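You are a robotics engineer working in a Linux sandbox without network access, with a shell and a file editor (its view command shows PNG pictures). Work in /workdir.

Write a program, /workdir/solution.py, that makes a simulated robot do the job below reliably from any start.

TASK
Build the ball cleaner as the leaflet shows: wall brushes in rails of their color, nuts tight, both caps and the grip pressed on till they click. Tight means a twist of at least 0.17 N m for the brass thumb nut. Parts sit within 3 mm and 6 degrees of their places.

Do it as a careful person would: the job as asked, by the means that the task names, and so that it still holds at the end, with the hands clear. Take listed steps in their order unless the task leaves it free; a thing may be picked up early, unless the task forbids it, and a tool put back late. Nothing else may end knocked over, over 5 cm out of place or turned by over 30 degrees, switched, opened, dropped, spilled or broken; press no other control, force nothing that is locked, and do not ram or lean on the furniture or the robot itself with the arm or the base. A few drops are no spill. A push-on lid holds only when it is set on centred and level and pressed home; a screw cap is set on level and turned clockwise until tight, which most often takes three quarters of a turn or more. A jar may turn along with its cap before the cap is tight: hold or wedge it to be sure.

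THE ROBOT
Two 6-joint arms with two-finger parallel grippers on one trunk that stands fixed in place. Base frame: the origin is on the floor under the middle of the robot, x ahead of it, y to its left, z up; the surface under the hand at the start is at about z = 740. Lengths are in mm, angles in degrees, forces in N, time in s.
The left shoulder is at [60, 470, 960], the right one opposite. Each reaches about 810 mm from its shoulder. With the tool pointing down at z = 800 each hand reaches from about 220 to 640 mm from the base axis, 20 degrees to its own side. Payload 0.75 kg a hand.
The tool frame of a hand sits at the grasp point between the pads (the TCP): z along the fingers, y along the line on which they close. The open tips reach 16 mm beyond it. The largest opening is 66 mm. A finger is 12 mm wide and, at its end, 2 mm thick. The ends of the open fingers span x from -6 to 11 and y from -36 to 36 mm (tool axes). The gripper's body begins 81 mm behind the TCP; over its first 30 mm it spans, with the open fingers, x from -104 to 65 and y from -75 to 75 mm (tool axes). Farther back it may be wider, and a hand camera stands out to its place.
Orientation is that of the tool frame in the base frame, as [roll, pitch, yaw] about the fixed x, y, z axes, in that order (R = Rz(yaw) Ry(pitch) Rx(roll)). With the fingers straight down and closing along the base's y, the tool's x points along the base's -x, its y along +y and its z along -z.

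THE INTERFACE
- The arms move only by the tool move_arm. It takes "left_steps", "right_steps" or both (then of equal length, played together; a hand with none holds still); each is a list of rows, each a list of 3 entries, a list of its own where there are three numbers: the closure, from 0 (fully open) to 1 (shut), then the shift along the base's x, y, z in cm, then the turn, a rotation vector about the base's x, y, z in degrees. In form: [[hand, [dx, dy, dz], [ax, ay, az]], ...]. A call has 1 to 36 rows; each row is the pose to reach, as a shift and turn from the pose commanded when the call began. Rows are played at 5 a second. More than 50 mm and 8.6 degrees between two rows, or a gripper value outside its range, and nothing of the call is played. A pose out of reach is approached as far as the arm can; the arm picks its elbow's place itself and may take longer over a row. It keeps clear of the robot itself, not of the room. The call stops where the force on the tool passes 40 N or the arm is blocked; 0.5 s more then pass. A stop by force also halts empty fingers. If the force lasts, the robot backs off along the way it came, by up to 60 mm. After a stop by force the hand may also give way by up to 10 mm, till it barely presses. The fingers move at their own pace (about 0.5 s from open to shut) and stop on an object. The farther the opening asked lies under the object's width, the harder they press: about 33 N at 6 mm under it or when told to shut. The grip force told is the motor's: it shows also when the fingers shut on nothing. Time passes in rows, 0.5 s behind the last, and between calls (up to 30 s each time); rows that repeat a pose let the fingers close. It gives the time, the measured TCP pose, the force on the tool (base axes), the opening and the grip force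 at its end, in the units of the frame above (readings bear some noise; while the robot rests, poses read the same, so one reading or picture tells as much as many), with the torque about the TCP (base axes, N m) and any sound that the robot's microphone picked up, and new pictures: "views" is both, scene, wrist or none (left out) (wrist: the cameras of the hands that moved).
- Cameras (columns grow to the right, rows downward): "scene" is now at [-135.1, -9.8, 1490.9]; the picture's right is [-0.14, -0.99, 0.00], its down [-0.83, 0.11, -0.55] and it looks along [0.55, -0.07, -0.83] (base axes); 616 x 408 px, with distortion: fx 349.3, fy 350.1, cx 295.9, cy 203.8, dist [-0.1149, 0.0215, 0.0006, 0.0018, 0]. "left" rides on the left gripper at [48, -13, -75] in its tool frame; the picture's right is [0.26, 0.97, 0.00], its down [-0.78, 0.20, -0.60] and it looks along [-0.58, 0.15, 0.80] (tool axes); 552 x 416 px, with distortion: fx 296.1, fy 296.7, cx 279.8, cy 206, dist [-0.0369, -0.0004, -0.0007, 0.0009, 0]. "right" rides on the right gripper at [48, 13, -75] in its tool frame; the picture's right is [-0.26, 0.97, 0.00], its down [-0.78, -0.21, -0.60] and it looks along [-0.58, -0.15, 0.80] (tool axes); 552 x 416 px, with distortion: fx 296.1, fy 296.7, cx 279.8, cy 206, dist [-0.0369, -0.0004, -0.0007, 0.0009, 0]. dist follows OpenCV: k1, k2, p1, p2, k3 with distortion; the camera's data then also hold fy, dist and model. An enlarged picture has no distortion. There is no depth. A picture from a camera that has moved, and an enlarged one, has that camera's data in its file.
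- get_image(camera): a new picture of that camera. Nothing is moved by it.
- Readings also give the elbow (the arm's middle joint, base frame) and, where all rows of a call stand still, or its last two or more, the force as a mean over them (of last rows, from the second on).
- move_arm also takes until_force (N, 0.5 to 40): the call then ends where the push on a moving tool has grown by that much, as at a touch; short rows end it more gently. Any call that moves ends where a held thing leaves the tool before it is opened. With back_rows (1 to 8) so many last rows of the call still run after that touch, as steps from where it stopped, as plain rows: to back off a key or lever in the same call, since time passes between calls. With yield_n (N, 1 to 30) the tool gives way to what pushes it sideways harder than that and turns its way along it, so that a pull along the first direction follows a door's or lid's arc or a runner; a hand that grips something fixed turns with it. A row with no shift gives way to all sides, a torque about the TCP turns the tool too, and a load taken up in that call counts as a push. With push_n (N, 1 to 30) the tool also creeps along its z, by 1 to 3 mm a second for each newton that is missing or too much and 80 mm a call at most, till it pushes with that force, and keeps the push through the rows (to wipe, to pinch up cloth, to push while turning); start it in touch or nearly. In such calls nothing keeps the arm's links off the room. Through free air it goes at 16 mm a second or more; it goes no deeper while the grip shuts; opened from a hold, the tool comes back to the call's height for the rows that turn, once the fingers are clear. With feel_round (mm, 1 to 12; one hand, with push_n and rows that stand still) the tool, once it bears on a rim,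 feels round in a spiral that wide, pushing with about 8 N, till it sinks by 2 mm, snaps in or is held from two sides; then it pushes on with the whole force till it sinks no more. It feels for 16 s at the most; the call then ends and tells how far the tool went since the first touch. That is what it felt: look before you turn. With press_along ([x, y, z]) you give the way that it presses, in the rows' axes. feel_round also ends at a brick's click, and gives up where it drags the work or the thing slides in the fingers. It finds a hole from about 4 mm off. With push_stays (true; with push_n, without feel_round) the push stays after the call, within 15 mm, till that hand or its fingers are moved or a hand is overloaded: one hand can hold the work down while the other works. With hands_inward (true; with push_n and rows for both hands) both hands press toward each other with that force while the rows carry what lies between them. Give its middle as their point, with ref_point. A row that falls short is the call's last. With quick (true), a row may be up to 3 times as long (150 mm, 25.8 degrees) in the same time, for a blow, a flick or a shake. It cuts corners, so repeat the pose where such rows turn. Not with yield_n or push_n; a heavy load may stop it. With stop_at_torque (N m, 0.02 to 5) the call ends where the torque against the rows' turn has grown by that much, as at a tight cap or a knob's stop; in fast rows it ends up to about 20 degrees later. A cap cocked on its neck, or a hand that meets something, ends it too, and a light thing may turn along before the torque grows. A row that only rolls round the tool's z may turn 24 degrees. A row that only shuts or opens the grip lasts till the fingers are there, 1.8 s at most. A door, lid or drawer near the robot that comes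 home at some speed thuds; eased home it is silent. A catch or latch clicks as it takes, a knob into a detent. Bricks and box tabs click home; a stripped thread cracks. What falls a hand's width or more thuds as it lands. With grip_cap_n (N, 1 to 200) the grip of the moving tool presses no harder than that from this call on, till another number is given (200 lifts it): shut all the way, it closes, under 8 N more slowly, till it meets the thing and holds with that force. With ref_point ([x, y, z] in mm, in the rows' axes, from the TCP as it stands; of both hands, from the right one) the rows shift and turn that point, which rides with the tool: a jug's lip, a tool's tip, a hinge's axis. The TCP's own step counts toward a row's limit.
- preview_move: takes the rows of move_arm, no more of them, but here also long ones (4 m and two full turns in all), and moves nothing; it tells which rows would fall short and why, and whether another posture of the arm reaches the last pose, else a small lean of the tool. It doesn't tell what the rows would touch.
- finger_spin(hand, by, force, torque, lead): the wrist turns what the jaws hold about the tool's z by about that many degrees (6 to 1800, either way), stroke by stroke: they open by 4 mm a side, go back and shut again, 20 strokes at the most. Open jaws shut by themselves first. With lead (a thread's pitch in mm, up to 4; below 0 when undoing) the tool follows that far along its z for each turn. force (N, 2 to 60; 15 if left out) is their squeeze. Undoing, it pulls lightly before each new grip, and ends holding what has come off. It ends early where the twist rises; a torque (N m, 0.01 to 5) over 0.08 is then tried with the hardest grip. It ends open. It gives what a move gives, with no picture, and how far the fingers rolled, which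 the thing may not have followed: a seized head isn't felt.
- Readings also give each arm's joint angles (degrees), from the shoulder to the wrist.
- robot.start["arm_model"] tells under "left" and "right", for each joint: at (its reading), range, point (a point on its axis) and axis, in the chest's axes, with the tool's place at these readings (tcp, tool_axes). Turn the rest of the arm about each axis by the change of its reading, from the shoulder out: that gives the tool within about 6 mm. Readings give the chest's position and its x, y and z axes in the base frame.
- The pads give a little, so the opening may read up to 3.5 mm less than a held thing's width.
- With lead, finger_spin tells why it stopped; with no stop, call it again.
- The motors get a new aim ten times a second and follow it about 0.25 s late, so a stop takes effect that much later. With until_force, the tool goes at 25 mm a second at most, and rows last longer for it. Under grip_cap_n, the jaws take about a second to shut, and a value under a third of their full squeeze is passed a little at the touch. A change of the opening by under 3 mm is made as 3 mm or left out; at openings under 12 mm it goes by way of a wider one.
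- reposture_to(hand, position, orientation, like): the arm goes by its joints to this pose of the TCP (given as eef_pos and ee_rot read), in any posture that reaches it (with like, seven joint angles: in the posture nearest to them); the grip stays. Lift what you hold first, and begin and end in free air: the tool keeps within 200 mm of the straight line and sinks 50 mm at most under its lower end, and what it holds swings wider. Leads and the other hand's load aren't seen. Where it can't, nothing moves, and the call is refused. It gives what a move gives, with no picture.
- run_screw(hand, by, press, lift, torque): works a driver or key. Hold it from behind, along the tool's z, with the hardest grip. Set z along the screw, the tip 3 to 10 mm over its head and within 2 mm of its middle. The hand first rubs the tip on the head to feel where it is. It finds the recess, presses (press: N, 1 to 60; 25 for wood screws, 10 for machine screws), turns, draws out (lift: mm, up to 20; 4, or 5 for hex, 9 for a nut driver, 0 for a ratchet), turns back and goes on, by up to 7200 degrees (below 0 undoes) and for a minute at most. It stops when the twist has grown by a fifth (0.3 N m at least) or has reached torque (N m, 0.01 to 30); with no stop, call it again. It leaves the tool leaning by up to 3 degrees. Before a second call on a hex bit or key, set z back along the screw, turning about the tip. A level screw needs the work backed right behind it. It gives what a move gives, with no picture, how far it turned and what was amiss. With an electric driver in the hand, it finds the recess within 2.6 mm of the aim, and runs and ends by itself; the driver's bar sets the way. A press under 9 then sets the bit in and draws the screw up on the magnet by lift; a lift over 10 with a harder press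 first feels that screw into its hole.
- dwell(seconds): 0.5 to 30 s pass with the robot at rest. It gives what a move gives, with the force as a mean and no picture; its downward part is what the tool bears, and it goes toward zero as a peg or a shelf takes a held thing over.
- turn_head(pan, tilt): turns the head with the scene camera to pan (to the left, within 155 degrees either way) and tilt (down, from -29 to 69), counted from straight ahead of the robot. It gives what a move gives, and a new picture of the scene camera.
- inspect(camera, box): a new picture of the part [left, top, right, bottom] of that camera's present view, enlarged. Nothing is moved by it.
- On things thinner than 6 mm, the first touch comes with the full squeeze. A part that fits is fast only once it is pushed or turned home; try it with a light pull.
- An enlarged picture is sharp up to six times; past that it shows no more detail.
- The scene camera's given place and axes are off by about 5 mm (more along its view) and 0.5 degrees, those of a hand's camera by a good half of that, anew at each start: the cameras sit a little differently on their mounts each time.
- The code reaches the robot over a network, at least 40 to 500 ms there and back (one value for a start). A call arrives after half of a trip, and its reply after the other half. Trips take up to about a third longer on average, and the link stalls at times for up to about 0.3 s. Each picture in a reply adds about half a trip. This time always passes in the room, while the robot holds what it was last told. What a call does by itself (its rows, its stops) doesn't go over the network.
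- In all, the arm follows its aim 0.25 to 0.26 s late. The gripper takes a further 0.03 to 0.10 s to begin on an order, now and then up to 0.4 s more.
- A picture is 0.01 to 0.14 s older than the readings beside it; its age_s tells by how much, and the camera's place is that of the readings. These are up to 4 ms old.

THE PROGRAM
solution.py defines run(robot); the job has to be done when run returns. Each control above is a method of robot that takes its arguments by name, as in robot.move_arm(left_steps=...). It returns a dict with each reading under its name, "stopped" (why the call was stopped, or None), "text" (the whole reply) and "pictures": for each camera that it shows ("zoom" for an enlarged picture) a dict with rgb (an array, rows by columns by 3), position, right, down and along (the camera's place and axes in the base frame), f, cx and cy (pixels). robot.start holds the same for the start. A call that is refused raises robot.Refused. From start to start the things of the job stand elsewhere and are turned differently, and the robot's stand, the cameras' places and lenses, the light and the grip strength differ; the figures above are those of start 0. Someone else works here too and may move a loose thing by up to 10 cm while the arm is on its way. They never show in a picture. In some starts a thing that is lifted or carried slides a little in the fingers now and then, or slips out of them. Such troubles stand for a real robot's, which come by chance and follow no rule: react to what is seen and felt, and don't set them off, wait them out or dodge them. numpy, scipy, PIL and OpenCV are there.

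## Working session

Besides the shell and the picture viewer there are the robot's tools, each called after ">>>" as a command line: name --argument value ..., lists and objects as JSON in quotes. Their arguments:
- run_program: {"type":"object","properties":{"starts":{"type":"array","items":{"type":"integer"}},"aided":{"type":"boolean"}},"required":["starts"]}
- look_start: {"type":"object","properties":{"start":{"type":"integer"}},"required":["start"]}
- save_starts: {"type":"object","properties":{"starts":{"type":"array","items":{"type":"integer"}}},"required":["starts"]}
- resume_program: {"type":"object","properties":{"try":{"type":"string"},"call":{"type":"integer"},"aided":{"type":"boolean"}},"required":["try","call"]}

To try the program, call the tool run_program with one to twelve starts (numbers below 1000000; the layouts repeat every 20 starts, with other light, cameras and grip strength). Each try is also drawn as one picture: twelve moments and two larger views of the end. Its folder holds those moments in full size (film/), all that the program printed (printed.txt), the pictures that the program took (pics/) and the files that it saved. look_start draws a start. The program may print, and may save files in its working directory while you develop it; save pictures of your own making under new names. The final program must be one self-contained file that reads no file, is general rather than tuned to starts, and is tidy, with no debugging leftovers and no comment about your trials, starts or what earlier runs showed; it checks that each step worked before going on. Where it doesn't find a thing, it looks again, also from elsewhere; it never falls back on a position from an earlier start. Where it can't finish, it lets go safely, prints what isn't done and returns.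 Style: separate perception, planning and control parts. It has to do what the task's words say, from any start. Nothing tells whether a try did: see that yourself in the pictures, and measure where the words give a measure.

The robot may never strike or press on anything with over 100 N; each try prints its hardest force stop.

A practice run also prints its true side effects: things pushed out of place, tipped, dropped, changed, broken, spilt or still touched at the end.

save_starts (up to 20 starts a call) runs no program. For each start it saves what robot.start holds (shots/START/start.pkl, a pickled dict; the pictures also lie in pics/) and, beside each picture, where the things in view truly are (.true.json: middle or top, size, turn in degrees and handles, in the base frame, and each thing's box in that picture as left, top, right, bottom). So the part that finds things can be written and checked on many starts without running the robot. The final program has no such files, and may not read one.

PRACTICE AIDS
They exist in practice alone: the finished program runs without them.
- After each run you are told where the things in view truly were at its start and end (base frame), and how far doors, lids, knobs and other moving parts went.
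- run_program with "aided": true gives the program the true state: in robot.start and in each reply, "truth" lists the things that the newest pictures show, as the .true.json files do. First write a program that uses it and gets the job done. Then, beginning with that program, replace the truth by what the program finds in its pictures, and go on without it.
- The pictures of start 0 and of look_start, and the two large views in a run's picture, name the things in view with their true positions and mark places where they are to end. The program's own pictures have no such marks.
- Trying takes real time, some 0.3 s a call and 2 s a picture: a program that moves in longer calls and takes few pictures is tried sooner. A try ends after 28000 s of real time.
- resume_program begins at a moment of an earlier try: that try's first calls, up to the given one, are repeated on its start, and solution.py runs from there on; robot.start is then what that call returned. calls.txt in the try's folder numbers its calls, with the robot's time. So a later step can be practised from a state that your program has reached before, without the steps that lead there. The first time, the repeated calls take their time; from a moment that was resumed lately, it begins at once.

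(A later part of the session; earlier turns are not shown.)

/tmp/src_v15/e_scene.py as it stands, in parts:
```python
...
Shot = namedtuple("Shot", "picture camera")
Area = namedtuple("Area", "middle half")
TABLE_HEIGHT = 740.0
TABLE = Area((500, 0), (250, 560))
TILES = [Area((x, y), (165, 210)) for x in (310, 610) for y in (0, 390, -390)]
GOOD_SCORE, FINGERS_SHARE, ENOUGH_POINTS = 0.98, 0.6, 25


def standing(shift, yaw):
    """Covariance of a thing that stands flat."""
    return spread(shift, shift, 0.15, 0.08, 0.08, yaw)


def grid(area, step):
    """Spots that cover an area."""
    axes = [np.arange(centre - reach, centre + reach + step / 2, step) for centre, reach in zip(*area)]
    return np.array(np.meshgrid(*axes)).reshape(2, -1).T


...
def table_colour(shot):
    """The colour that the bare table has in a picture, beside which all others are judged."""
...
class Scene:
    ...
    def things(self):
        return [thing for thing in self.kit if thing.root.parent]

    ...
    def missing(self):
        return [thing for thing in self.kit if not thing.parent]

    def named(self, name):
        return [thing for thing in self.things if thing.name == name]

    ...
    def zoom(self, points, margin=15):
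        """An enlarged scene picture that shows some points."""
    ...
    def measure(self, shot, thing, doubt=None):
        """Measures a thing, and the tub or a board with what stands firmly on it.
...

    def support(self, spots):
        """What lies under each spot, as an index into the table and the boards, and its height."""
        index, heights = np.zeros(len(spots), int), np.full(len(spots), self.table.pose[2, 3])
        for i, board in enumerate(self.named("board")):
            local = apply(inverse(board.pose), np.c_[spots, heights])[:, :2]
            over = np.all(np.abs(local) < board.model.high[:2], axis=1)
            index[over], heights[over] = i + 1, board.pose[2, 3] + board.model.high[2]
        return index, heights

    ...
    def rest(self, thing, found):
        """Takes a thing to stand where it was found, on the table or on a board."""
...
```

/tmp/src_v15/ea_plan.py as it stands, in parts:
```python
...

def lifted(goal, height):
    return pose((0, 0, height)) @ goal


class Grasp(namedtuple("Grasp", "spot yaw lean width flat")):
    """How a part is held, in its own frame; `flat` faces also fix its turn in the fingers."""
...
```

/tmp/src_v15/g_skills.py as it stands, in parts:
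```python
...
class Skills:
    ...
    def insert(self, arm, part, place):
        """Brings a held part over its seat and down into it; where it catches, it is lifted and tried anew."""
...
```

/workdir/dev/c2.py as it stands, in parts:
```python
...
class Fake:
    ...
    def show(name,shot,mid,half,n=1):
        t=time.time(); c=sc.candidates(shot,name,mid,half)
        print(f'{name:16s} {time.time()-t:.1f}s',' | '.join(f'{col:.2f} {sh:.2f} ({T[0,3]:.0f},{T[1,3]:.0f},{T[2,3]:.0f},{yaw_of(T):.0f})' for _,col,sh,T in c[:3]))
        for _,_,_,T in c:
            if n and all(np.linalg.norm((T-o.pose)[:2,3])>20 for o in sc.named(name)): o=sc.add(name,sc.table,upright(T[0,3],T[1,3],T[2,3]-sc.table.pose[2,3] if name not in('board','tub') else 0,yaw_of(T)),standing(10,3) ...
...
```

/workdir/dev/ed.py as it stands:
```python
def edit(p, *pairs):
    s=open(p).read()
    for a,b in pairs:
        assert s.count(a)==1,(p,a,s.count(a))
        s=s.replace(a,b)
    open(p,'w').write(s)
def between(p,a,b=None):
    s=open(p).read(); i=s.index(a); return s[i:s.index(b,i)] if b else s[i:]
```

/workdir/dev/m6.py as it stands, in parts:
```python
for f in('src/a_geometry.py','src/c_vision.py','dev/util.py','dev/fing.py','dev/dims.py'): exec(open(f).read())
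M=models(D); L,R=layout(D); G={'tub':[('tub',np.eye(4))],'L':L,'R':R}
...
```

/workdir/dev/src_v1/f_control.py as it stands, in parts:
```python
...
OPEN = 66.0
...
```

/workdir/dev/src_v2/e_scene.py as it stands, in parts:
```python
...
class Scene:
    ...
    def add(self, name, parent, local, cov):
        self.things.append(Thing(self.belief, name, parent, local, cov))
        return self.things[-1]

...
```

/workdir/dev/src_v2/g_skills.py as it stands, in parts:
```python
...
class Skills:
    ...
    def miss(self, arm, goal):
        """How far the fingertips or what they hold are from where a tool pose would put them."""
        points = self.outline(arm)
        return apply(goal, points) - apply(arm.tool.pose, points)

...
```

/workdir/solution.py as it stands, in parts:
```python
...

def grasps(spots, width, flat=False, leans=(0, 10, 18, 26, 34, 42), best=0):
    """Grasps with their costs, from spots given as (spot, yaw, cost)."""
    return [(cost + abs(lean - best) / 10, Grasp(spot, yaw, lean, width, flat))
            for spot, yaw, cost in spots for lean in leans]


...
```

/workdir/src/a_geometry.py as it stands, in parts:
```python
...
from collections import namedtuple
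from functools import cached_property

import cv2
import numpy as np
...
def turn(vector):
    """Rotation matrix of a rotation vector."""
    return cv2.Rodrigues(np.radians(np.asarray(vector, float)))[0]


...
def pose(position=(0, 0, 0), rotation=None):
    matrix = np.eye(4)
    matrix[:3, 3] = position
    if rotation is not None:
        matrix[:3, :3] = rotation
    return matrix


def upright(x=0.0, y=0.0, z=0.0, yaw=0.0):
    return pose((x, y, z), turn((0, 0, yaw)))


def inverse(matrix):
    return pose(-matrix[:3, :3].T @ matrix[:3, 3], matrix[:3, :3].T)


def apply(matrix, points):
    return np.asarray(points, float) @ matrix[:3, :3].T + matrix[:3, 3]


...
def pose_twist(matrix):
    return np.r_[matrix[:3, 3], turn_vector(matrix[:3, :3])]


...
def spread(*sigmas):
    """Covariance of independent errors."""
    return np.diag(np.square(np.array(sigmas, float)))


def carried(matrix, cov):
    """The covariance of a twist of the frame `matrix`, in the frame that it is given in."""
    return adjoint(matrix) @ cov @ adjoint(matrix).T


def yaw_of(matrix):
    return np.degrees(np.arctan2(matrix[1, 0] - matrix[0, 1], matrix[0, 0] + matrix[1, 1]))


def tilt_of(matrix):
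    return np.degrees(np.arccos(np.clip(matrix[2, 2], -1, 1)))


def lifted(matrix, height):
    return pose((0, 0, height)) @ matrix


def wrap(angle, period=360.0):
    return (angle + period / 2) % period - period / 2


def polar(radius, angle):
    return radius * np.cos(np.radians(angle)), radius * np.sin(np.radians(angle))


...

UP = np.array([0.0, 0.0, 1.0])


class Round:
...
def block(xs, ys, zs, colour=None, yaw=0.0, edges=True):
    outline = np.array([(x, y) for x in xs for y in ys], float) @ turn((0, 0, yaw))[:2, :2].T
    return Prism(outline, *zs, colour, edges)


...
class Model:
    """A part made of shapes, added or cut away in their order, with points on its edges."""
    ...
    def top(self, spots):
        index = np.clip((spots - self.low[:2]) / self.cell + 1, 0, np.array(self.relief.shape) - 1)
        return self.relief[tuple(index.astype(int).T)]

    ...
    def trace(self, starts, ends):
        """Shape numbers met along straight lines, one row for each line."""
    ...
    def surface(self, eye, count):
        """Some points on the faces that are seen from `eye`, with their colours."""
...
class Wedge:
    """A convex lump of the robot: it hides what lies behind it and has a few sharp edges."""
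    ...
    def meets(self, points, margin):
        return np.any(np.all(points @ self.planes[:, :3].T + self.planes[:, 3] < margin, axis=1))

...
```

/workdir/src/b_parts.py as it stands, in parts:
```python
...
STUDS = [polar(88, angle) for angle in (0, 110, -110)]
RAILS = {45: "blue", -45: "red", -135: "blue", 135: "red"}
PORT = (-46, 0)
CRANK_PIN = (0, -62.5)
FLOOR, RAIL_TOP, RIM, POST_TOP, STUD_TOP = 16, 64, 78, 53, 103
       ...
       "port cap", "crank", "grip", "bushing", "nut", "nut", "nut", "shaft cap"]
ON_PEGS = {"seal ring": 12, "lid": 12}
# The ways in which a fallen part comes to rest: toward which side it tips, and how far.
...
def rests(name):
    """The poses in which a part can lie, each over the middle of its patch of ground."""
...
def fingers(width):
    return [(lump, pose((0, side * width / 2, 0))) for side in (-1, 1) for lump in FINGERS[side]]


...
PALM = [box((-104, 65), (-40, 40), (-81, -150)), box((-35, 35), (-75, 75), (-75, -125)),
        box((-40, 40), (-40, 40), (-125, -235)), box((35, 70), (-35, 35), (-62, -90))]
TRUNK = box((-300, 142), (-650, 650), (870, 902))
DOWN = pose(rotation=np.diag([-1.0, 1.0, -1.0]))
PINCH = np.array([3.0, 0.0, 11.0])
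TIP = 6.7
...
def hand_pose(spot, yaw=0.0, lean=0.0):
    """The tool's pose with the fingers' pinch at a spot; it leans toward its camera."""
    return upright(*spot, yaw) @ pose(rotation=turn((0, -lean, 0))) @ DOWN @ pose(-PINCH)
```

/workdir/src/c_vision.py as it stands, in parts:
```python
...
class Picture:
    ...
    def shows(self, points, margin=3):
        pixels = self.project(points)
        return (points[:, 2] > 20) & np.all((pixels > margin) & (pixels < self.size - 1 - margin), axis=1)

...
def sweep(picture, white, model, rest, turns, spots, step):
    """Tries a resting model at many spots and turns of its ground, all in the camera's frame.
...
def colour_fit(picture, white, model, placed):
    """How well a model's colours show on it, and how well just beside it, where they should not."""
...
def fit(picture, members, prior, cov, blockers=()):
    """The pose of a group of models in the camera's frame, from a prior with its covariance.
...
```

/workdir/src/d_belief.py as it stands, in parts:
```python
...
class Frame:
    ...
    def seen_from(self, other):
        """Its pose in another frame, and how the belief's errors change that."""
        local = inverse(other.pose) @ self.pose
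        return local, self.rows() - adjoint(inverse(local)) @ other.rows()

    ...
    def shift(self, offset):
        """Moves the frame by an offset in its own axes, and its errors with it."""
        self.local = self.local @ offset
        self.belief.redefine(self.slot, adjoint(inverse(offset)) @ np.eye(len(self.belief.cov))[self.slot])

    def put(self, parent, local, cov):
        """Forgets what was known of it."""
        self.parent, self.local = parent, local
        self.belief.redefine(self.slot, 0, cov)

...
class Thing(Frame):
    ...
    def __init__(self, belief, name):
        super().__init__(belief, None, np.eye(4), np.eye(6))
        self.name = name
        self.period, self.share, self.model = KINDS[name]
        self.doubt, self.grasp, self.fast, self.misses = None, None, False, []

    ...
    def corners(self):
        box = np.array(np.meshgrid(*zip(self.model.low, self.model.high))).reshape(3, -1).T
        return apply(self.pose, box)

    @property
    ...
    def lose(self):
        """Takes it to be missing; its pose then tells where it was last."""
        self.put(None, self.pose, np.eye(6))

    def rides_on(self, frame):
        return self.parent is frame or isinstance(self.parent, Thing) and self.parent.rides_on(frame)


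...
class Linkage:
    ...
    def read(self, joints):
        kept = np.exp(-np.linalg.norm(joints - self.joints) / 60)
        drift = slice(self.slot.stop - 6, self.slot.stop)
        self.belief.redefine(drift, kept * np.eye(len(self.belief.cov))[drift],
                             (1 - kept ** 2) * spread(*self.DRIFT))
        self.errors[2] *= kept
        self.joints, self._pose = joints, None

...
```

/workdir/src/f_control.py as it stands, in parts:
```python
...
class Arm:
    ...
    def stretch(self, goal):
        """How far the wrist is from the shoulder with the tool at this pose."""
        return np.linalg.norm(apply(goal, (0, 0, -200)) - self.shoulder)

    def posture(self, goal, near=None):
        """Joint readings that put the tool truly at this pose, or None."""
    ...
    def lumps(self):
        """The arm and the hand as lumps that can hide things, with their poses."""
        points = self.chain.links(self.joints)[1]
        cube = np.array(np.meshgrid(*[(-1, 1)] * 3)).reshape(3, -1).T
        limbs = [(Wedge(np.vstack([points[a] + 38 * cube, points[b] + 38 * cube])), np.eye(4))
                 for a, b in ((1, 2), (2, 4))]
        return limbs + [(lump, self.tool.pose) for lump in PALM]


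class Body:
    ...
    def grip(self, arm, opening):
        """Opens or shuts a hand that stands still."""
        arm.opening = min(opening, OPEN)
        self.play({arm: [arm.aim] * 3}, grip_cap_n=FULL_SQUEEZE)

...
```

```bash
cd /workdir && cat > /tmp/e2.py <<'EOF'
exec(open('dev/ed.py').read())
p='src/e_scene.py'
old=between(p,'    def support(self, spots):')
new='''    def realign(self, shot, thing):
        """Tells apart the turns at which a thing looks nearly the same, by its one telling detail."""
        turns, detail = LOOKALIKES[thing.name]
        placed, blockers = thing.seen_from(shot.camera)[0], self.blockers(shot, [thing])
        cov = spread(0.3, 0.3, 0.5, 0.2, 0.2, 1.5)
        best = max(turns, key=lambda yaw: fit(shot.picture, [(detail, np.eye(4))], placed @ upright(yaw=yaw), cov,
                                              blockers + [(thing.model, placed @ upright(yaw=yaw))]).share)
        thing.shift(upright(yaw=best))

    @property
    def bearers(self):
        """The things on which a fallen part may come to lie."""
        return [thing for thing in self.things if thing.name in BEARERS and tilt_of(thing.pose) < 10]

    def support(self, spots, bearers):
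        """The height of the table and of each of some things over each spot."""
        heights = [np.full(len(spots), self.table.pose[2, 3])]
        for bearer in bearers:
            local = apply(inverse(bearer.pose), np.insert(spots, 2, bearer.pose[2, 3], axis=1))
            heights.append(bearer.pose[2, 3] + bearer.model.top(local[:, :2]))
        return np.array(heights)

    def explained(self, shot, points):
        """Tells for points in the camera's frame whether a known thing shows there instead."""
        met = np.zeros(len(points), bool)
        for thing in self.things:
            if thing.name != "board":
                local = inverse(thing.pose) @ shot.camera.pose
                ends = points * (1.008 if thing.name in BEARERS else 2)
                met |= thing.model.trace(np.tile(local[:3, 3], (len(points), 1)), apply(local, ends)).any(1)
        return met

    def seeds(self, shot, white, thing, area, stance):
        """Yields the likely poses of the ground under a thing in some stance, with their covariance."""
        to_camera, size = inverse(shot.camera.pose), np.linalg.norm(thing.model.high - thing.model.low)
        step = max(3.0, size / 45)
        spots = grid(area, step)
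        bearers = [] if thing.name in BASES else self.bearers if stance.fallen else self.named("board")
        spots = apply(to_camera, np.c_[spots, self.support(spots, bearers).max(0)])
        spots = spots[shot.picture.shows(spots)]
        period = thing.period if abs(stance.rest[2, 2]) > 0.999 else 360
        yaw_step = max(6.0, np.degrees(3 * step / size))
        turns = [to_camera[:3, :3] @ turn((0, 0, yaw)) for yaw in np.arange(0, period or 1, yaw_step)]
        cov = stance.slack + spread(step, step, 0.3, 0.3, 0.3, 0.6 * yaw_step if period else 0.01)
        tried = []
        for ground in sweep(shot.picture, white, thing.model, stance.rest, turns, spots, step) if len(spots) else ():
            points = apply(ground @ stance.rest, thing.model.surface(inverse(ground @ stance.rest)[:3, 3], 60)[0])
            if not any(alike(ground, other, size / 4) for other in tried) \\
                    and (thing.name == "board" or self.explained(shot, points).mean() < 0.6):
                tried.append(ground)
                yield ground, cov

    def judge(self, shot, white, thing, stance, ground, cov):
        """Fits a thing to a picture from a guess, and scores how well its edges and colours show."""
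        blockers = self.blockers(shot, [other for other in self.things if not stance.fallen])
        for _ in range(2):
            found = fit(shot.picture, [(thing.model, stance.rest)], ground, cov, blockers)
            ground = found.pose
        inside, beside = colour_fit(shot.picture, white, thing.model, ground @ stance.rest)
        placed = shot.camera.pose @ ground
        score = found.share + 0.6 * inside - 0.5 * beside + 0.2 * (thing.name in BASES) \\
            - 0.1 * sum(alike(placed @ stance.rest, miss, 6) for miss in thing.misses)
        return Sighting(score if inside > 0.5 and found.share > thing.share else score - 1, placed, stance, shot)

    def sightings(self, shot, thing, area, stances):
        """The poses in an area at which a picture seems to show a thing, the best first."""
        white = self.white if shot.camera is self.head else table_colour(shot)
        found = [self.judge(shot, white, thing, stance, *seed)
                 for stance in stances for seed in islice(self.seeds(shot, white, thing, area, stance), 5)]
        return sorted(found, key=lambda sighting: -sighting.score)

    def accept(self, thing, sightings):
        """Takes a thing to lie at the best of some sightings if that is good; tells whether it is."""
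        score, placed, stance, shot = max(sightings, key=lambda sighting: sighting.score, default=[0] * 4)
        if score < GOOD_SCORE:
            return False
        boards = [] if thing.name in BASES else self.named("board")
        index = self.support(placed[None, :2, 3], boards).argmax()
        parent = ([self.table] + boards)[index]
        local = inverse(parent.pose) @ placed
        if not stance.fallen:
            local = upright(*local[:2, 3], parent.model.high[2] if index else 0, yaw_of(local) if thing.period else 0)
        yaw = 4 if thing.period or stance.fallen else 0.01
        thing.put(parent, local @ stance.rest, carried(inverse(stance.rest), standing(12, yaw) + stance.slack))
        thing.doubt = carried(inverse(stance.rest), standing(4, yaw))
        self.measure(shot, thing)
        return True

    def comb(self, views, things):
        """Looks for things that stand as they are laid out, in some shots with the area to search in each."""
        in_vain = set()
        for thing in things:
            if thing.name in in_vain or not self.accept(thing, [
                    found for shot, area in views for found in self.sightings(shot, thing, area, [laid_out(thing)])]):
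                in_vain.add(thing.name)

    def hunt(self, thing, views):
        """Looks for a thing that may have fallen, and checks what the head sees in close-ups."""
        stances = [laid_out(thing)] + [Stance(rest, FALLEN_SLACK, True) for rest in rests(thing.name)]
        found = sorted((found for shot, area in views for found in self.sightings(shot, thing, area, stances)),
                       key=lambda sighting: -sighting.score % 1)
        return found

    def review(self, base):
        """Takes a close look at the tub or a board, and at what is on it; what is gone is then missing."""
        shot = self.zoom(np.vstack([base.corners, base.corners + 50 * UP]), 5)
        if self.measure(shot, base) is False:
            shot = self.zoom(base.corners, 110)
            if not self.measure(shot, base, standing(45, 12)):
                base.lose()
        for thing in self.things:
            if thing.parent is base and base is not self.tub and self.measure(shot, thing) is False:
                thing.lose()
        return shot

    def survey(self):
        """Checks from the head where the things are, and looks over the boards for those that are missing."""
        self.comb([(Shot(self.overview, self.head), TABLE)], [base for base in self.missing if base.name in BASES])
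        for tub in self.named("tub"):
            self.review(tub)
        views = [(self.review(board), Area(board.pose[:2, 3], np.ptp(board.corners, axis=0)[:2] / 2))
                 for board in self.named("board")]
        self.comb(views, [thing for thing in self.missing if thing.grasp is None])
'''
edit(p,(old,new),
('''GOOD_SCORE, FINGERS_SHARE, ENOUGH_POINTS = 0.98, 0.6, 25
''','''GOOD_SCORE, FINGERS_SHARE, ENOUGH_POINTS = 0.98, 0.6, 25
BASES = ("board", "tub")
BEARERS = (*BASES, "floor brush", "lid")
FALLEN_SLACK = spread(0, 0, 1.5, 4, 4, 0)
'''),
('''Area = namedtuple("Area", "middle half")
''','''Area = namedtuple("Area", "middle half")
# How a thing lies on its patch of ground, and how far it may be off that.
Stance = namedtuple("Stance", "rest slack fallen")
Sighting = namedtuple("Sighting", "score ground stance shot")
'''),
('''def grid(area, step):''','''def laid_out(thing):
    """The stance in which a thing stands in the kit."""
    height = ON_PEGS.get(thing.name, 0)
    return Stance(upright(z=height), spread(0, 0, 4, 0.3, 0.3, 0) * bool(height), False)


def alike(first, second, distance):
    twist = pose_twist(inverse(first) @ second)
    return np.linalg.norm(twist[:3]) < distance and np.linalg.norm(twist[3:]) < 25


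def grid(area, step):'''))
edit('src/a_geometry.py',("from functools import cached_property\n","from functools import cached_property\nfrom itertools import islice\n"))
edit('src/b_parts.py',("ON_PEGS = {",'''# The rotor looks the same after a third of a turn, but for its square.
LOOKALIKES = {"rotor": ((0, 120, -120), Model([block((-4.25, 4.25), (-4.25, 4.25), (69, 79.5), "steel")], 1))}
ON_PEGS = {'''))
edit('src/ea_plan.py',('''def lifted(goal, height):
    return pose((0, 0, height)) @ goal


''',''))
EOF
python3 /tmp/e2.py; cat dev/s8.py dev/s7.py | head -60; grep -h -n "PINCH rotor" -A14 runs/015_start6/say.txt | cut -c1-140
```

```text
exec(open('dev/replay.py').read())
for k in map(int, sys.argv[1:]):
    rb = Replay(f'runs/011_start{k}'); job = Job(rb); sc = job.scene
    job.body.call('move_arm'); sc.turn_head(0, 46); shot = Shot(sc.overview, sc.head)
    sc.comb(shot, TABLE, sc.kit[:3]); sc.review(sc.tub)
    shots = [Shot(Picture(rb.reply(i)['pictures']['zoom']), sc.head) for i in range(3, 12) if rb.log[i]['name'] == 'inspect']
    print('start', k, [b.pose[:2, 3].round() for b in sc.named('board')])
    views = []
    for b in sc.named('board'):
        sh = max(shots, key=lambda s: s.picture.shows(apply(inverse(sc.head.pose), grid(Area(b.pose[:2,3],(140,160)),20)@np.eye(2,3)+(0,0,749))).mean()); print('  board', sc.measure(sh, b)); views.append((sh, Area(b.pose[:2, 3], np.ptp(b.corners, axis=0)[:2] / 2)))
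    for t in sc.missing:
        t0 = time.time(); c = sorted([e for sh, ar in views for e in sc.candidates(sh, t, ar)], key=lambda e: -e[0])
        print(f'  {t.name:16s} {time.time()-t0:.1f}s', ' | '.join(f"{e[1][0,3]:.0f},{e[1][1,3]:.0f},{yaw_of(e[1]):.0f} c{e[2]:.2f} s{e[3]:.2f} b{e[4]:.2f} ={e[0]:.2f}" for e in c[:3]))
        if c: sc.rest(t, c[0][1]); sc.measure(views[int(np.argmin([np.linalg.norm(c[0][1][:2,3]-v[1].middle) for v in views]))][0], t)
exec(open('dev/replay.py').read())
for k in map(int, sys.argv[1:]):
    rb = Replay(f'runs/011_start{k}'); job = Job(rb); sc = job.scene
    job.body.call('move_arm'); sc.turn_head(0, 46); shot = Shot(sc.overview, sc.head)
    print('start', k, sc.white, [(e['name'], e['args'].get('box')) for e in rb.log[2:8]])
    for t in sc.kit[:3]:
        c = sc.candidates(shot, t, TABLE); print('  ', t.name, [(round(s, 2), p[:2, 3].round().tolist(), round(yaw_of(p))) for s, p in c])
        if c: sc.rest(t, max(c, key=lambda e: e[0])[1]); sc.measure(shot, t)
    cv2.imwrite(f'/tmp/ov{k}.png', sc.overview.rgb[:, :, ::-1])
119:[70 123.9] ===== PINCH rotor left [ 0  0 60] 280 0 at [474. 297. 749.]
120-[71 128.4] move l by [182.8 340.1  53.3] off [-0.8  0.6  3.5] Fz 2.3 w 30.6
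121-[72 128.4]   fit left board+ share 0.56 n 490 twist [ 3.5 -0.1  2.   0.2 -0.5  0.5] 0.2s 
122-[72 128.4]   fit left rotor share 0.71 n 266 twist [ 0.3 -0.  -0.1  0.1  0.  -0.1] 0.1s 
123-[73 130.3] move l by [  3.7  -1.7 -26.5] off [ 0.2  0.1 -0.8] Fz 3.2 w 30.6
124-[74 130.3]   fit left board+ share 0.57 n 444 twist [-0.1  0.2  0.   0.1 -0.   0.1] 0.1s 
125-[74 130.3]   fit left rotor share 0.73 n 250 twist [ 0.1  0.  -0.2  0.   0.1 -0.1] 0.1s 
126-[75 132.2] move l by [ -0.3   0.1 -25.3] off [ 0.2 -1.  -0.5] Fz 2.3 w 30.6
127-[76 133.6] grip left 0 -> 10.8 24.9 [0.9 0.9 4.7]
128-[77 135.0] move l by [ 0.  0. 28.] off [-1.3  0.1 -4.2] Fz -5.1 w 10.8
129-[78 135.0]   fit left rotor share 0.76 n 201 twist [ 0.8 -0.1  0.2  0.3 -0.7 -0.3] 0.1s 
130-[78 135.0]   in hand [ 0.6  0.7  1.   0.5 -0.6 -0.1]
131-[79 139.8] move l by [-182.9 -337.7   42.2] off [-2.  -0.7  4.2] Fz 1.8 w 10.8
132-[80 139.8]   fit left tub+ share 0.69 n 390 twist [-0.9  1.  -1.9  0.3 -0.1 -0.1] 0.1s 
133-[80 139.8]   fit left rotor share 0.77 n 202 twist [-0.1  0.3  0.   0.1  0.1  0.2] 0.1s 
```

```bash
cd /workdir && cat > /tmp/e3.py <<'EOF'
exec(open('dev/ed.py').read())
p='src/e_scene.py'
edit(p,(between(p,'    def hunt(self','    def review(self'),'''    def hunt(self, thing, shot, area, hints):
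        """Looks for a thing that may have fallen, in an area and at some poses; tells whether it is found.

        What the head sees is checked in close-ups.
        """
        stances = [laid_out(thing)] + [Stance(rest, FALLEN_SLACK, True) for rest in rests(thing.name)]
        found = self.sightings(shot, thing, area, stances)
        if shot.camera is self.head:
            reach, spots = 0.6 * thing.size * CUBE, []
            for sighting in found:
                if all(np.linalg.norm(sighting.ground[:3, 3] - spot) > 25 for spot in spots):
                    spots.append(sighting.ground[:3, 3])
            found = [close for spot in spots[:3]
                     for close in self.sightings(self.zoom(spot + reach), thing, Area(spot[:2], (15, 15)), stances)]
            stance = Stance(np.eye(4), spread(1.5, 1.5, 5, 3, 3, 3), True)
            found += [self.judge(self.zoom(apply(hint, reach)), self.white, thing, stance,
                                 inverse(self.head.pose) @ hint, stance.slack) for hint in hints]
        return self.accept(thing, found)

'''),
('''        to_camera, size = inverse(shot.camera.pose), np.linalg.norm(thing.model.high - thing.model.low)
        step = max(3.0, size / 45)
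''','''        to_camera, step = inverse(shot.camera.pose), max(3.0, thing.size / 45)
'''),
("np.degrees(3 * step / size)","np.degrees(3 * step / thing.size)"),
("alike(ground, other, size / 4)","alike(ground, other, thing.size / 4)"),
("sum(alike(placed @ stance.rest, miss, 6) for miss in thing.misses)","sum(alike(placed @ stance.rest, miss, 6, not thing.period) for miss in thing.misses)"),
(between(p,'def alike(','def grid('),'''def alike(first, second, distance, any_yaw=False):
    """Tells whether two poses are within a distance, and turned about the same way."""
    change = np.linalg.norm(first - second, axis=0)
    return change[3] < distance and change[2 * any_yaw:3].max() < 0.43


'''),
('''        """Tells apart the turns at which a thing looks nearly the same, by its one telling detail."""
''','''        """Tells apart the turns at which a thing looks nearly the same; returns by how much it was mistaken."""
'''),
('''        thing.shift(upright(yaw=best))
''','''        thing.shift(upright(yaw=best))
        return best
'''))
edit('src/a_geometry.py',("UP = np.array([0.0, 0.0, 1.0])\n","UP = np.array([0.0, 0.0, 1.0])\nCUBE = np.array([(x, y, z) for x in (-1, 1) for y in (-1, 1) for z in (-1, 1)])\n"))
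edit('src/f_control.py',('''        cube = np.array(np.meshgrid(*[(-1, 1)] * 3)).reshape(3, -1).T
        limbs = [(Wedge(np.vstack([points[a] + 38 * cube, points[b] + 38 * cube])), np.eye(4))''','''        limbs = [(Wedge(np.vstack([points[a] + 38 * CUBE, points[b] + 38 * CUBE])), np.eye(4))'''))
edit('src/d_belief.py',
('''        box = np.array(np.meshgrid(*zip(self.model.low, self.model.high))).reshape(3, -1).T
        return apply(self.pose, box)
''','''        return apply(self.pose, np.where(CUBE > 0, self.model.high, self.model.low))
'''),
('''        self.doubt, self.grasp, self.fast, self.misses''','''        self.size = np.linalg.norm(self.model.high - self.model.low)
        self.doubt, self.grasp, self.fast, self.misses'''),
('''    def rides_on(self, frame):''','''    def miss(self):
        """Notes that a hand did not find it where it was believed to be."""
        if not self.fast:
            self.misses.append(self.pose)
            self.lose()

    def rides_on(self, frame):'''))
EOF
python3 /tmp/e3.py; cat > src/ea_plan.py <<'EOF'
# =============================================================================
# Planning: where each part goes, and how it is held on the way
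# =============================================================================


class Halt(Exception):
    """Something cannot be done; the text says what."""


class Mishap(Halt):
    """Something did not go as expected, and is worth another try."""


class Grasp:
    """How a part is held, in its own frame; `flat` faces also fix its turn in the fingers."""

    def __init__(self, spot, yaw, lean, width, flat, cost):
        self.width, self.flat, self.cost = width, flat, cost
        self.frame, self.tool = upright(*spot, yaw), hand_pose(spot, yaw, lean)
        self.opening = min(OPEN, width + 18)


class Place(namedtuple("Place", "base seat entry leave")):
    """A seat on a base; a part meets it at the height `entry`, and is brought down to `leave`."""

    @property
    def pose(self):
        return self.base.pose @ self.seat

    def offset_of(self, part):
        """How far a part is from the seat, along the axes of the base."""
        return (inverse(self.base.pose) @ part.pose - self.seat)[:3, 3]

    def tool_for(self, part, height, aside=(0, 0)):
        """The tool's pose that holds a part at a height over the seat."""
        return self.base.pose @ pose((*aside, height)) @ self.seat @ inverse(part.local)


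USUAL_LEANS = (0, 10, 18, 26, 34, 42)
# The leans with which a part that lies on its side or on its head is taken and turned up.
TURNING_LEANS = (-25, -40, 50, -50, 63, -63, 90, -90, 135, -135, 180)


def grasps(spots, width, flat=False, leans=USUAL_LEANS, best=0):
    """Grasps at spots that are given as (spot, yaw, cost)."""
    return [Grasp(spot, yaw, lean, width, flat, cost + abs(lean - best) / 10)
            for spot, yaw, cost in spots for lean in leans]


def all_round(height, cost=0):
    return [((0, 0, height), yaw, cost) for yaw in range(0, 360, 20)]


def round_grasps(height, width, fallen_height):
    """Grasps on a round part: the usual ones, and dearer ones for when it has fallen over."""
    return grasps(all_round(height), width) + grasps(all_round(fallen_height, 4), width, leans=(*TURNING_LEANS, 40))


BRUSH_GRASPS = grasps([((-1, 0, 55), 0, 0), ((1, 0, 55), 180, 3)], 40, True, (-20, -10, *USUAL_LEANS), 18) \
    + grasps([((x, 0, 54), yaw, 6) for x in (0, -5) for yaw in (0, 180)], 40, True, (*TURNING_LEANS[:8], 42))
GRASPS = {
    "floor brush": grasps(all_round(20), 23),
    "red wall brush": BRUSH_GRASPS,
    "blue wall brush": BRUSH_GRASPS,
    "rotor": grasps(all_round(60), 12) + grasps(all_round(55, 4), 12, leans=TURNING_LEANS[:8]),
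    "seal ring": grasps([((*polar(75, ear + side * 24), height), ear + side * 114, cost)
                         for ear in (0, 110, -110) for side in (-1, 1) for height, cost in ((3, 0), (7, 4))], 9, True),
    "lid": grasps([((*PORT, 13), yaw, cost) for yaw, cost in ((30, 0), (-30, 0), (0, 1), (150, 2), (-150, 2))], 49),
    "nut": round_grasps(11, 25, 10),
    "port cap": round_grasps(9, 58, 5),
    "bushing": round_grasps(15, 30, 11),
    "crank": grasps([((0, -16, 9), -90, 0), ((0, -16, 9), 90, 3)], 22.5, True)
    + grasps([((*CRANK_PIN, 25), yaw, 6) for yaw in (0, 180)], 8, leans=(*TURNING_LEANS[:8], 0, 42)),
    "shaft cap": round_grasps(9, 20.6, 7),
    "grip": round_grasps(22, 21.6, 22),
}
# The wrist turns a nut about the tool's own axis.
SPIN_HEIGHT = 11.5
SPINS = grasps([((*polar(-PINCH[0], yaw), SPIN_HEIGHT), yaw, 0) for yaw in range(0, 360, 20)], 25, leans=(0,))
TUB_BY_WALL = grasps([((-74.5, 0, 68), yaw, cost) for yaw, cost in ((-90, 0), (90, 0.5))], 9, True, (15, 26, 34))
TUB_BY_POST = grasps([((0, 0, 44), yaw, 0) for yaw in (-90, 90)], 8, leans=(0, 10, 18))


def pokes(part):
    """Ways to set shut fingertips on the top of a part."""
    return grasps(all_round(part.model.high[2] + TIP), 0, leans=(0, 10))


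def swivels(grip):
    """Grasps in which the grip can tip along with the crank that it stands on."""
    return [grasp for grasp in grasps(all_round(22), 21.6, leans=(0, 10))
            if abs((grip.local @ grasp.tool)[0, 1]) > 0.97]


# A step sets a part on one of some seats of its base, and leaves it "loose", "pressed" or "screwed".
Step = namedtuple("Step", "part base seats entry leave finish")
LEAFLET = [
    Step("floor brush", "tub", [upright(z=FLOOR)], POST_TOP - FLOOR, 0, "loose"),
    *[Step(f"{colour} wall brush", "tub", [upright(*polar(62.75, angle), FLOOR, angle)
                                           for angle in RAILS if RAILS[angle] == colour], RAIL_TOP - FLOOR, 18, "loose")
      for colour in ("red", "blue", "red", "blue")],
    Step("rotor", "tub", [upright(z=40)], POST_TOP - 40, 0, "loose"),
    Step("seal ring", "tub", [upright(z=RIM)], STUD_TOP - RIM, 6, "loose"),
    Step("lid", "tub", [upright(z=RIM + 5)], STUD_TOP - RIM - 5, 1, "loose"),
    *[Step("nut", "tub", [upright(*at, RIM + 10) for at in STUDS], STUD_TOP - RIM - 10, 7, "screwed")] * 3,
    Step("port cap", "lid", [upright(*PORT, 9)], 8, 1, "pressed"),
    Step("bushing", "lid", [upright(z=-1.5)], 46.5, 0, "loose"),
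    Step("crank", "rotor", [upright(z=69)], 18.5, 0, "loose"),
    Step("grip", "crank", [upright(*CRANK_PIN, 10)], 25, 7, "pressed"),
    Step("shaft cap", "rotor", [upright(z=81)], 6.5, 2.5, "pressed"),
]
# Here both hands reach all of the tub from straight above.
WORKPLACE = upright(292, -35, 0, 6)
BARE_TABLE = Area((370, 0), (120, 360))
# A held part is first looked at this far over the entry of its seat.
HOVER = 32


def handy(tool):
    """Tells whether a hand points downward with its fingers about level with each other."""
    return tool[2, 2] < -0.42 and abs(tool[2, 1]) < 0.35


class Planner:
    """Chooses the arm, the grasp and the seat, within reach and clear of all things."""

    def __init__(self, arms, scene):
        self.arms, self.scene = arms, scene

    def clear(self, tool, opening, but):
        """Tells whether the hand at a pose is free of the trunk, the table and all things but one."""
        lumps = [(lump, tool @ at) for lump, at in fingers(opening)] + [(lump, tool) for lump in PALM]
        corners = np.vstack([apply(at, lump.vertices) for lump, at in lumps])
        bearers = [bearer for bearer in self.scene.bearers if bearer.name in ("board", "lid") and bearer is not but]
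        if TRUNK.meets(corners, 20) or np.any(corners[:, 2] < self.scene.support(corners[:, :2], bearers).max(0) - 1):
            return False
        points = np.vstack([np.zeros((0, 3))] + [apply(thing.pose, thing.model.points) for thing in self.scene.things
                                                 if thing is not but and thing.name != "board"])
        points = points[np.linalg.norm(points - tool[:3, 3], axis=1) < 180]
        return not any(lump.meets(apply(inverse(at), points), 1.5) for lump, at in lumps)

    def reaches(self, arm, tool):
        """Tells whether an arm reaches a pose with its wrist neither straight nor rolled to its end."""
        joints = arm.posture(tool) if arm.stretch(tool) < arm.REACH - 6 else None
        return joints is not None and abs(joints[5]) < 165 and abs(joints[3]) < 80 and joints[4] > 10

    def workable(self, arm, tool, rise, opening, but):
        """Tells whether an arm can come straight down to a pose from some height."""
        return self.reaches(arm, lifted(tool, rise)) and self.reaches(arm, tool) and self.clear(tool, opening, but)

    def awkwardness(self, arm, tool):
        """A cost for turning the wrist far and for reaching far."""
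        away = tool[:3, 3] - arm.shoulder
        twist = wrap(yaw_of(tool @ DOWN) - np.degrees(np.arctan2(away[1], away[0])))
        return (twist / 130) ** 2 + (arm.stretch(tool) / 600) ** 4

    def holds(self, thing, where, choices):
        """Yields the workable ones of some grasps on a thing at a pose as (cost, arm, grasp), best first."""
        ranked = [(grasp.cost + self.awkwardness(arm, where @ grasp.tool), arm, grasp)
                  for grasp in choices if handy(where @ grasp.tool) for arm in self.arms]
        for cost, arm, grasp in sorted(ranked, key=lambda entry: entry[0]):
            if self.workable(arm, where @ grasp.tool, 50, grasp.opening, thing):
                yield cost, arm, grasp

    def hold(self, thing, choices):
        """The best arm and grasp for a thing where it stands."""
        for _, arm, grasp in self.holds(thing, thing.pose, choices):
            return arm, grasp
        raise Halt(f"no hand can reach the {thing.name}")

    def delivery(self, arm, part, grasp, places, limit=np.inf):
        """The cost and the best of some places for a part that is held in some way, or None."""
        places = [place._replace(seat=place.seat @ spin) for place in places for spin in TURNS[:1 if part.period else None]]
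        ranked = [(self.awkwardness(arm, place.pose @ grasp.tool), place)
                  for place in places if handy(place.pose @ grasp.tool)]
        for cost, place in sorted(ranked, key=lambda entry: entry[0]):
            tool = lifted(place.pose @ grasp.tool, place.leave)
            if cost < limit and self.workable(arm, tool, place.entry + HOVER - place.leave, grasp.width + 8, part):
                return cost, place
        return None

    def direct(self, part, where, places):
        """The best arm and grasp to take a part from a pose to one of some places, or None."""
        best, least = None, np.inf
        for cost, arm, grasp in self.holds(part, where, [grasp for grasp in GRASPS[part.name] if handy(grasp.tool)]):
            if cost >= least:
                break
            found = self.delivery(arm, part, grasp, places, least - cost)
            if found:
                best, least = (arm, grasp), cost + found[0]
        return best

    def seats(self, part, step):
        """The places of a step that no other part has taken."""
        bases = self.scene.named(step.base)
        if not bases:
            raise Mishap(f"the {step.base} is not in sight")
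        places = [Place(bases[0], seat, step.entry, step.leave) for seat in step.seats]
        return [place for place in places if not any(
            twin is not part and twin.parent is place.base and np.linalg.norm(place.offset_of(twin)[:2]) < 15
            for twin in self.scene.named(part.name))]

    def stops(self, part):
        """Places on the bare table with room for a part and a hand; the more upright and the nearer first."""
        spots = grid(BARE_TABLE, 40)
        size = np.abs(np.r_[part.model.low[:2], part.model.high[:2]]).max()
        for thing in self.scene.things:
            if thing is not part:
                local = apply(inverse(thing.pose), np.insert(spots, 2, thing.pose[2, 3], axis=1))
                outside = np.maximum(np.maximum(thing.model.low - local, local - thing.model.high), 0)
                spots = spots[np.linalg.norm(outside, axis=1) > size + (20 if thing.name == "board" else 45)]
        spots = sorted(spots, key=lambda spot: np.linalg.norm(spot - part.pose[:2, 3]))[::2][:10]
        return [Place(self.scene.table, upright(*spot, 0, yaw) @ rest, 0, 0) for rest in rests(part.name)
                for spot in spots for yaw in range(0, 360, 45 if part.period or abs(rest[2, 2]) < 0.999 else 360)]

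    def detour(self, part, holds, places):
        """One of some arms and grasps with a stop on the table, if possible one that leads on to some places."""
        fallback = None
        for stop in self.stops(part):
            for arm, grasp in holds:
                found = self.delivery(arm, part, grasp, [stop])
                if found and (not places or self.direct(part, found[1].pose, places)):
                    return arm, grasp, found[1]
                if found:
                    fallback = fallback or (arm, grasp, found[1])
                    break
        if fallback is None:
            raise Halt(f"no hand can bring the {part.name} anywhere")
        return fallback

    def pick(self, part, step):
        """The arm and the grasp that take a part to its seat, or else to a stop on the way there."""
        places = self.seats(part, step)
        return self.direct(part, part.pose, places) or self.detour(
            part, [hold[1:] for hold in islice(self.holds(part, part.pose, GRASPS[part.name]), 12)], places)[:2]

    def place(self, arm, part, places):
        """Where to bring a held part: to one of some places if its grasp will do, else to a stop."""
        found = self.delivery(arm, part, part.grasp, places)
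        return found[1] if found else self.detour(part, [(arm, part.grasp)], places)[2]

    def seat_of(self, part, step):
        """The place of a step in which a part sits, or is as deep as it goes before it is made fast, or None."""
        highest = 0 if step.finish == "loose" else step.leave + 2
        for place in self.seats(part, step) if part.parent else ():
            off = inverse(place.pose) @ part.pose
            if np.linalg.norm(off[:2, 3]) < 2.7 and -4 < off[2, 3] < highest + 2.7 \
                    and tilt_of(off) < 12 and (not part.period or abs(yaw_of(off)) < 5.5):
                return place
        return None

    def lookouts(self, spots):
        """Yields for each of some spots an arm, the pose from which its camera looks down on it, and the spot."""
        for spot in spots:
            arm = max(self.arms, key=lambda arm: arm.sign * spot[1])
            away = spot - arm.shoulder[:2]
            goals = [hand_pose((*spot, TABLE_HEIGHT), np.degrees(np.arctan2(away[1], away[0])), lean)
                     @ pose((25, 0, -190)) for lean in (0, 15, 30)]
            for goal in [goal for goal in goals if self.workable(arm, goal, 0, OPEN, None)][:1]:
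                yield arm, goal, spot
EOF
python3 - <<'EOF'
exec(open('/workdir/dev/ed.py').read())
edit('/workdir/src/ea_plan.py',('''def grasps(spots, width, flat''','''def grasps(spots, width, flat'''),
("USUAL_LEANS = (0, 10, 18, 26, 34, 42)\n","TURNS = [upright(yaw=yaw) for yaw in range(0, 360, 20)]\nUSUAL_LEANS = (0, 10, 18, 26, 34, 42)\n"),
('''        places = [place._replace(seat=place.seat @ spin) for place in places for spin in TURNS[:1 if part.period else None]]
''','''        if not part.period:
            places = [place._replace(seat=place.seat @ spin) for place in places for spin in TURNS]
'''))
EOF
```

```text
(no output)
```

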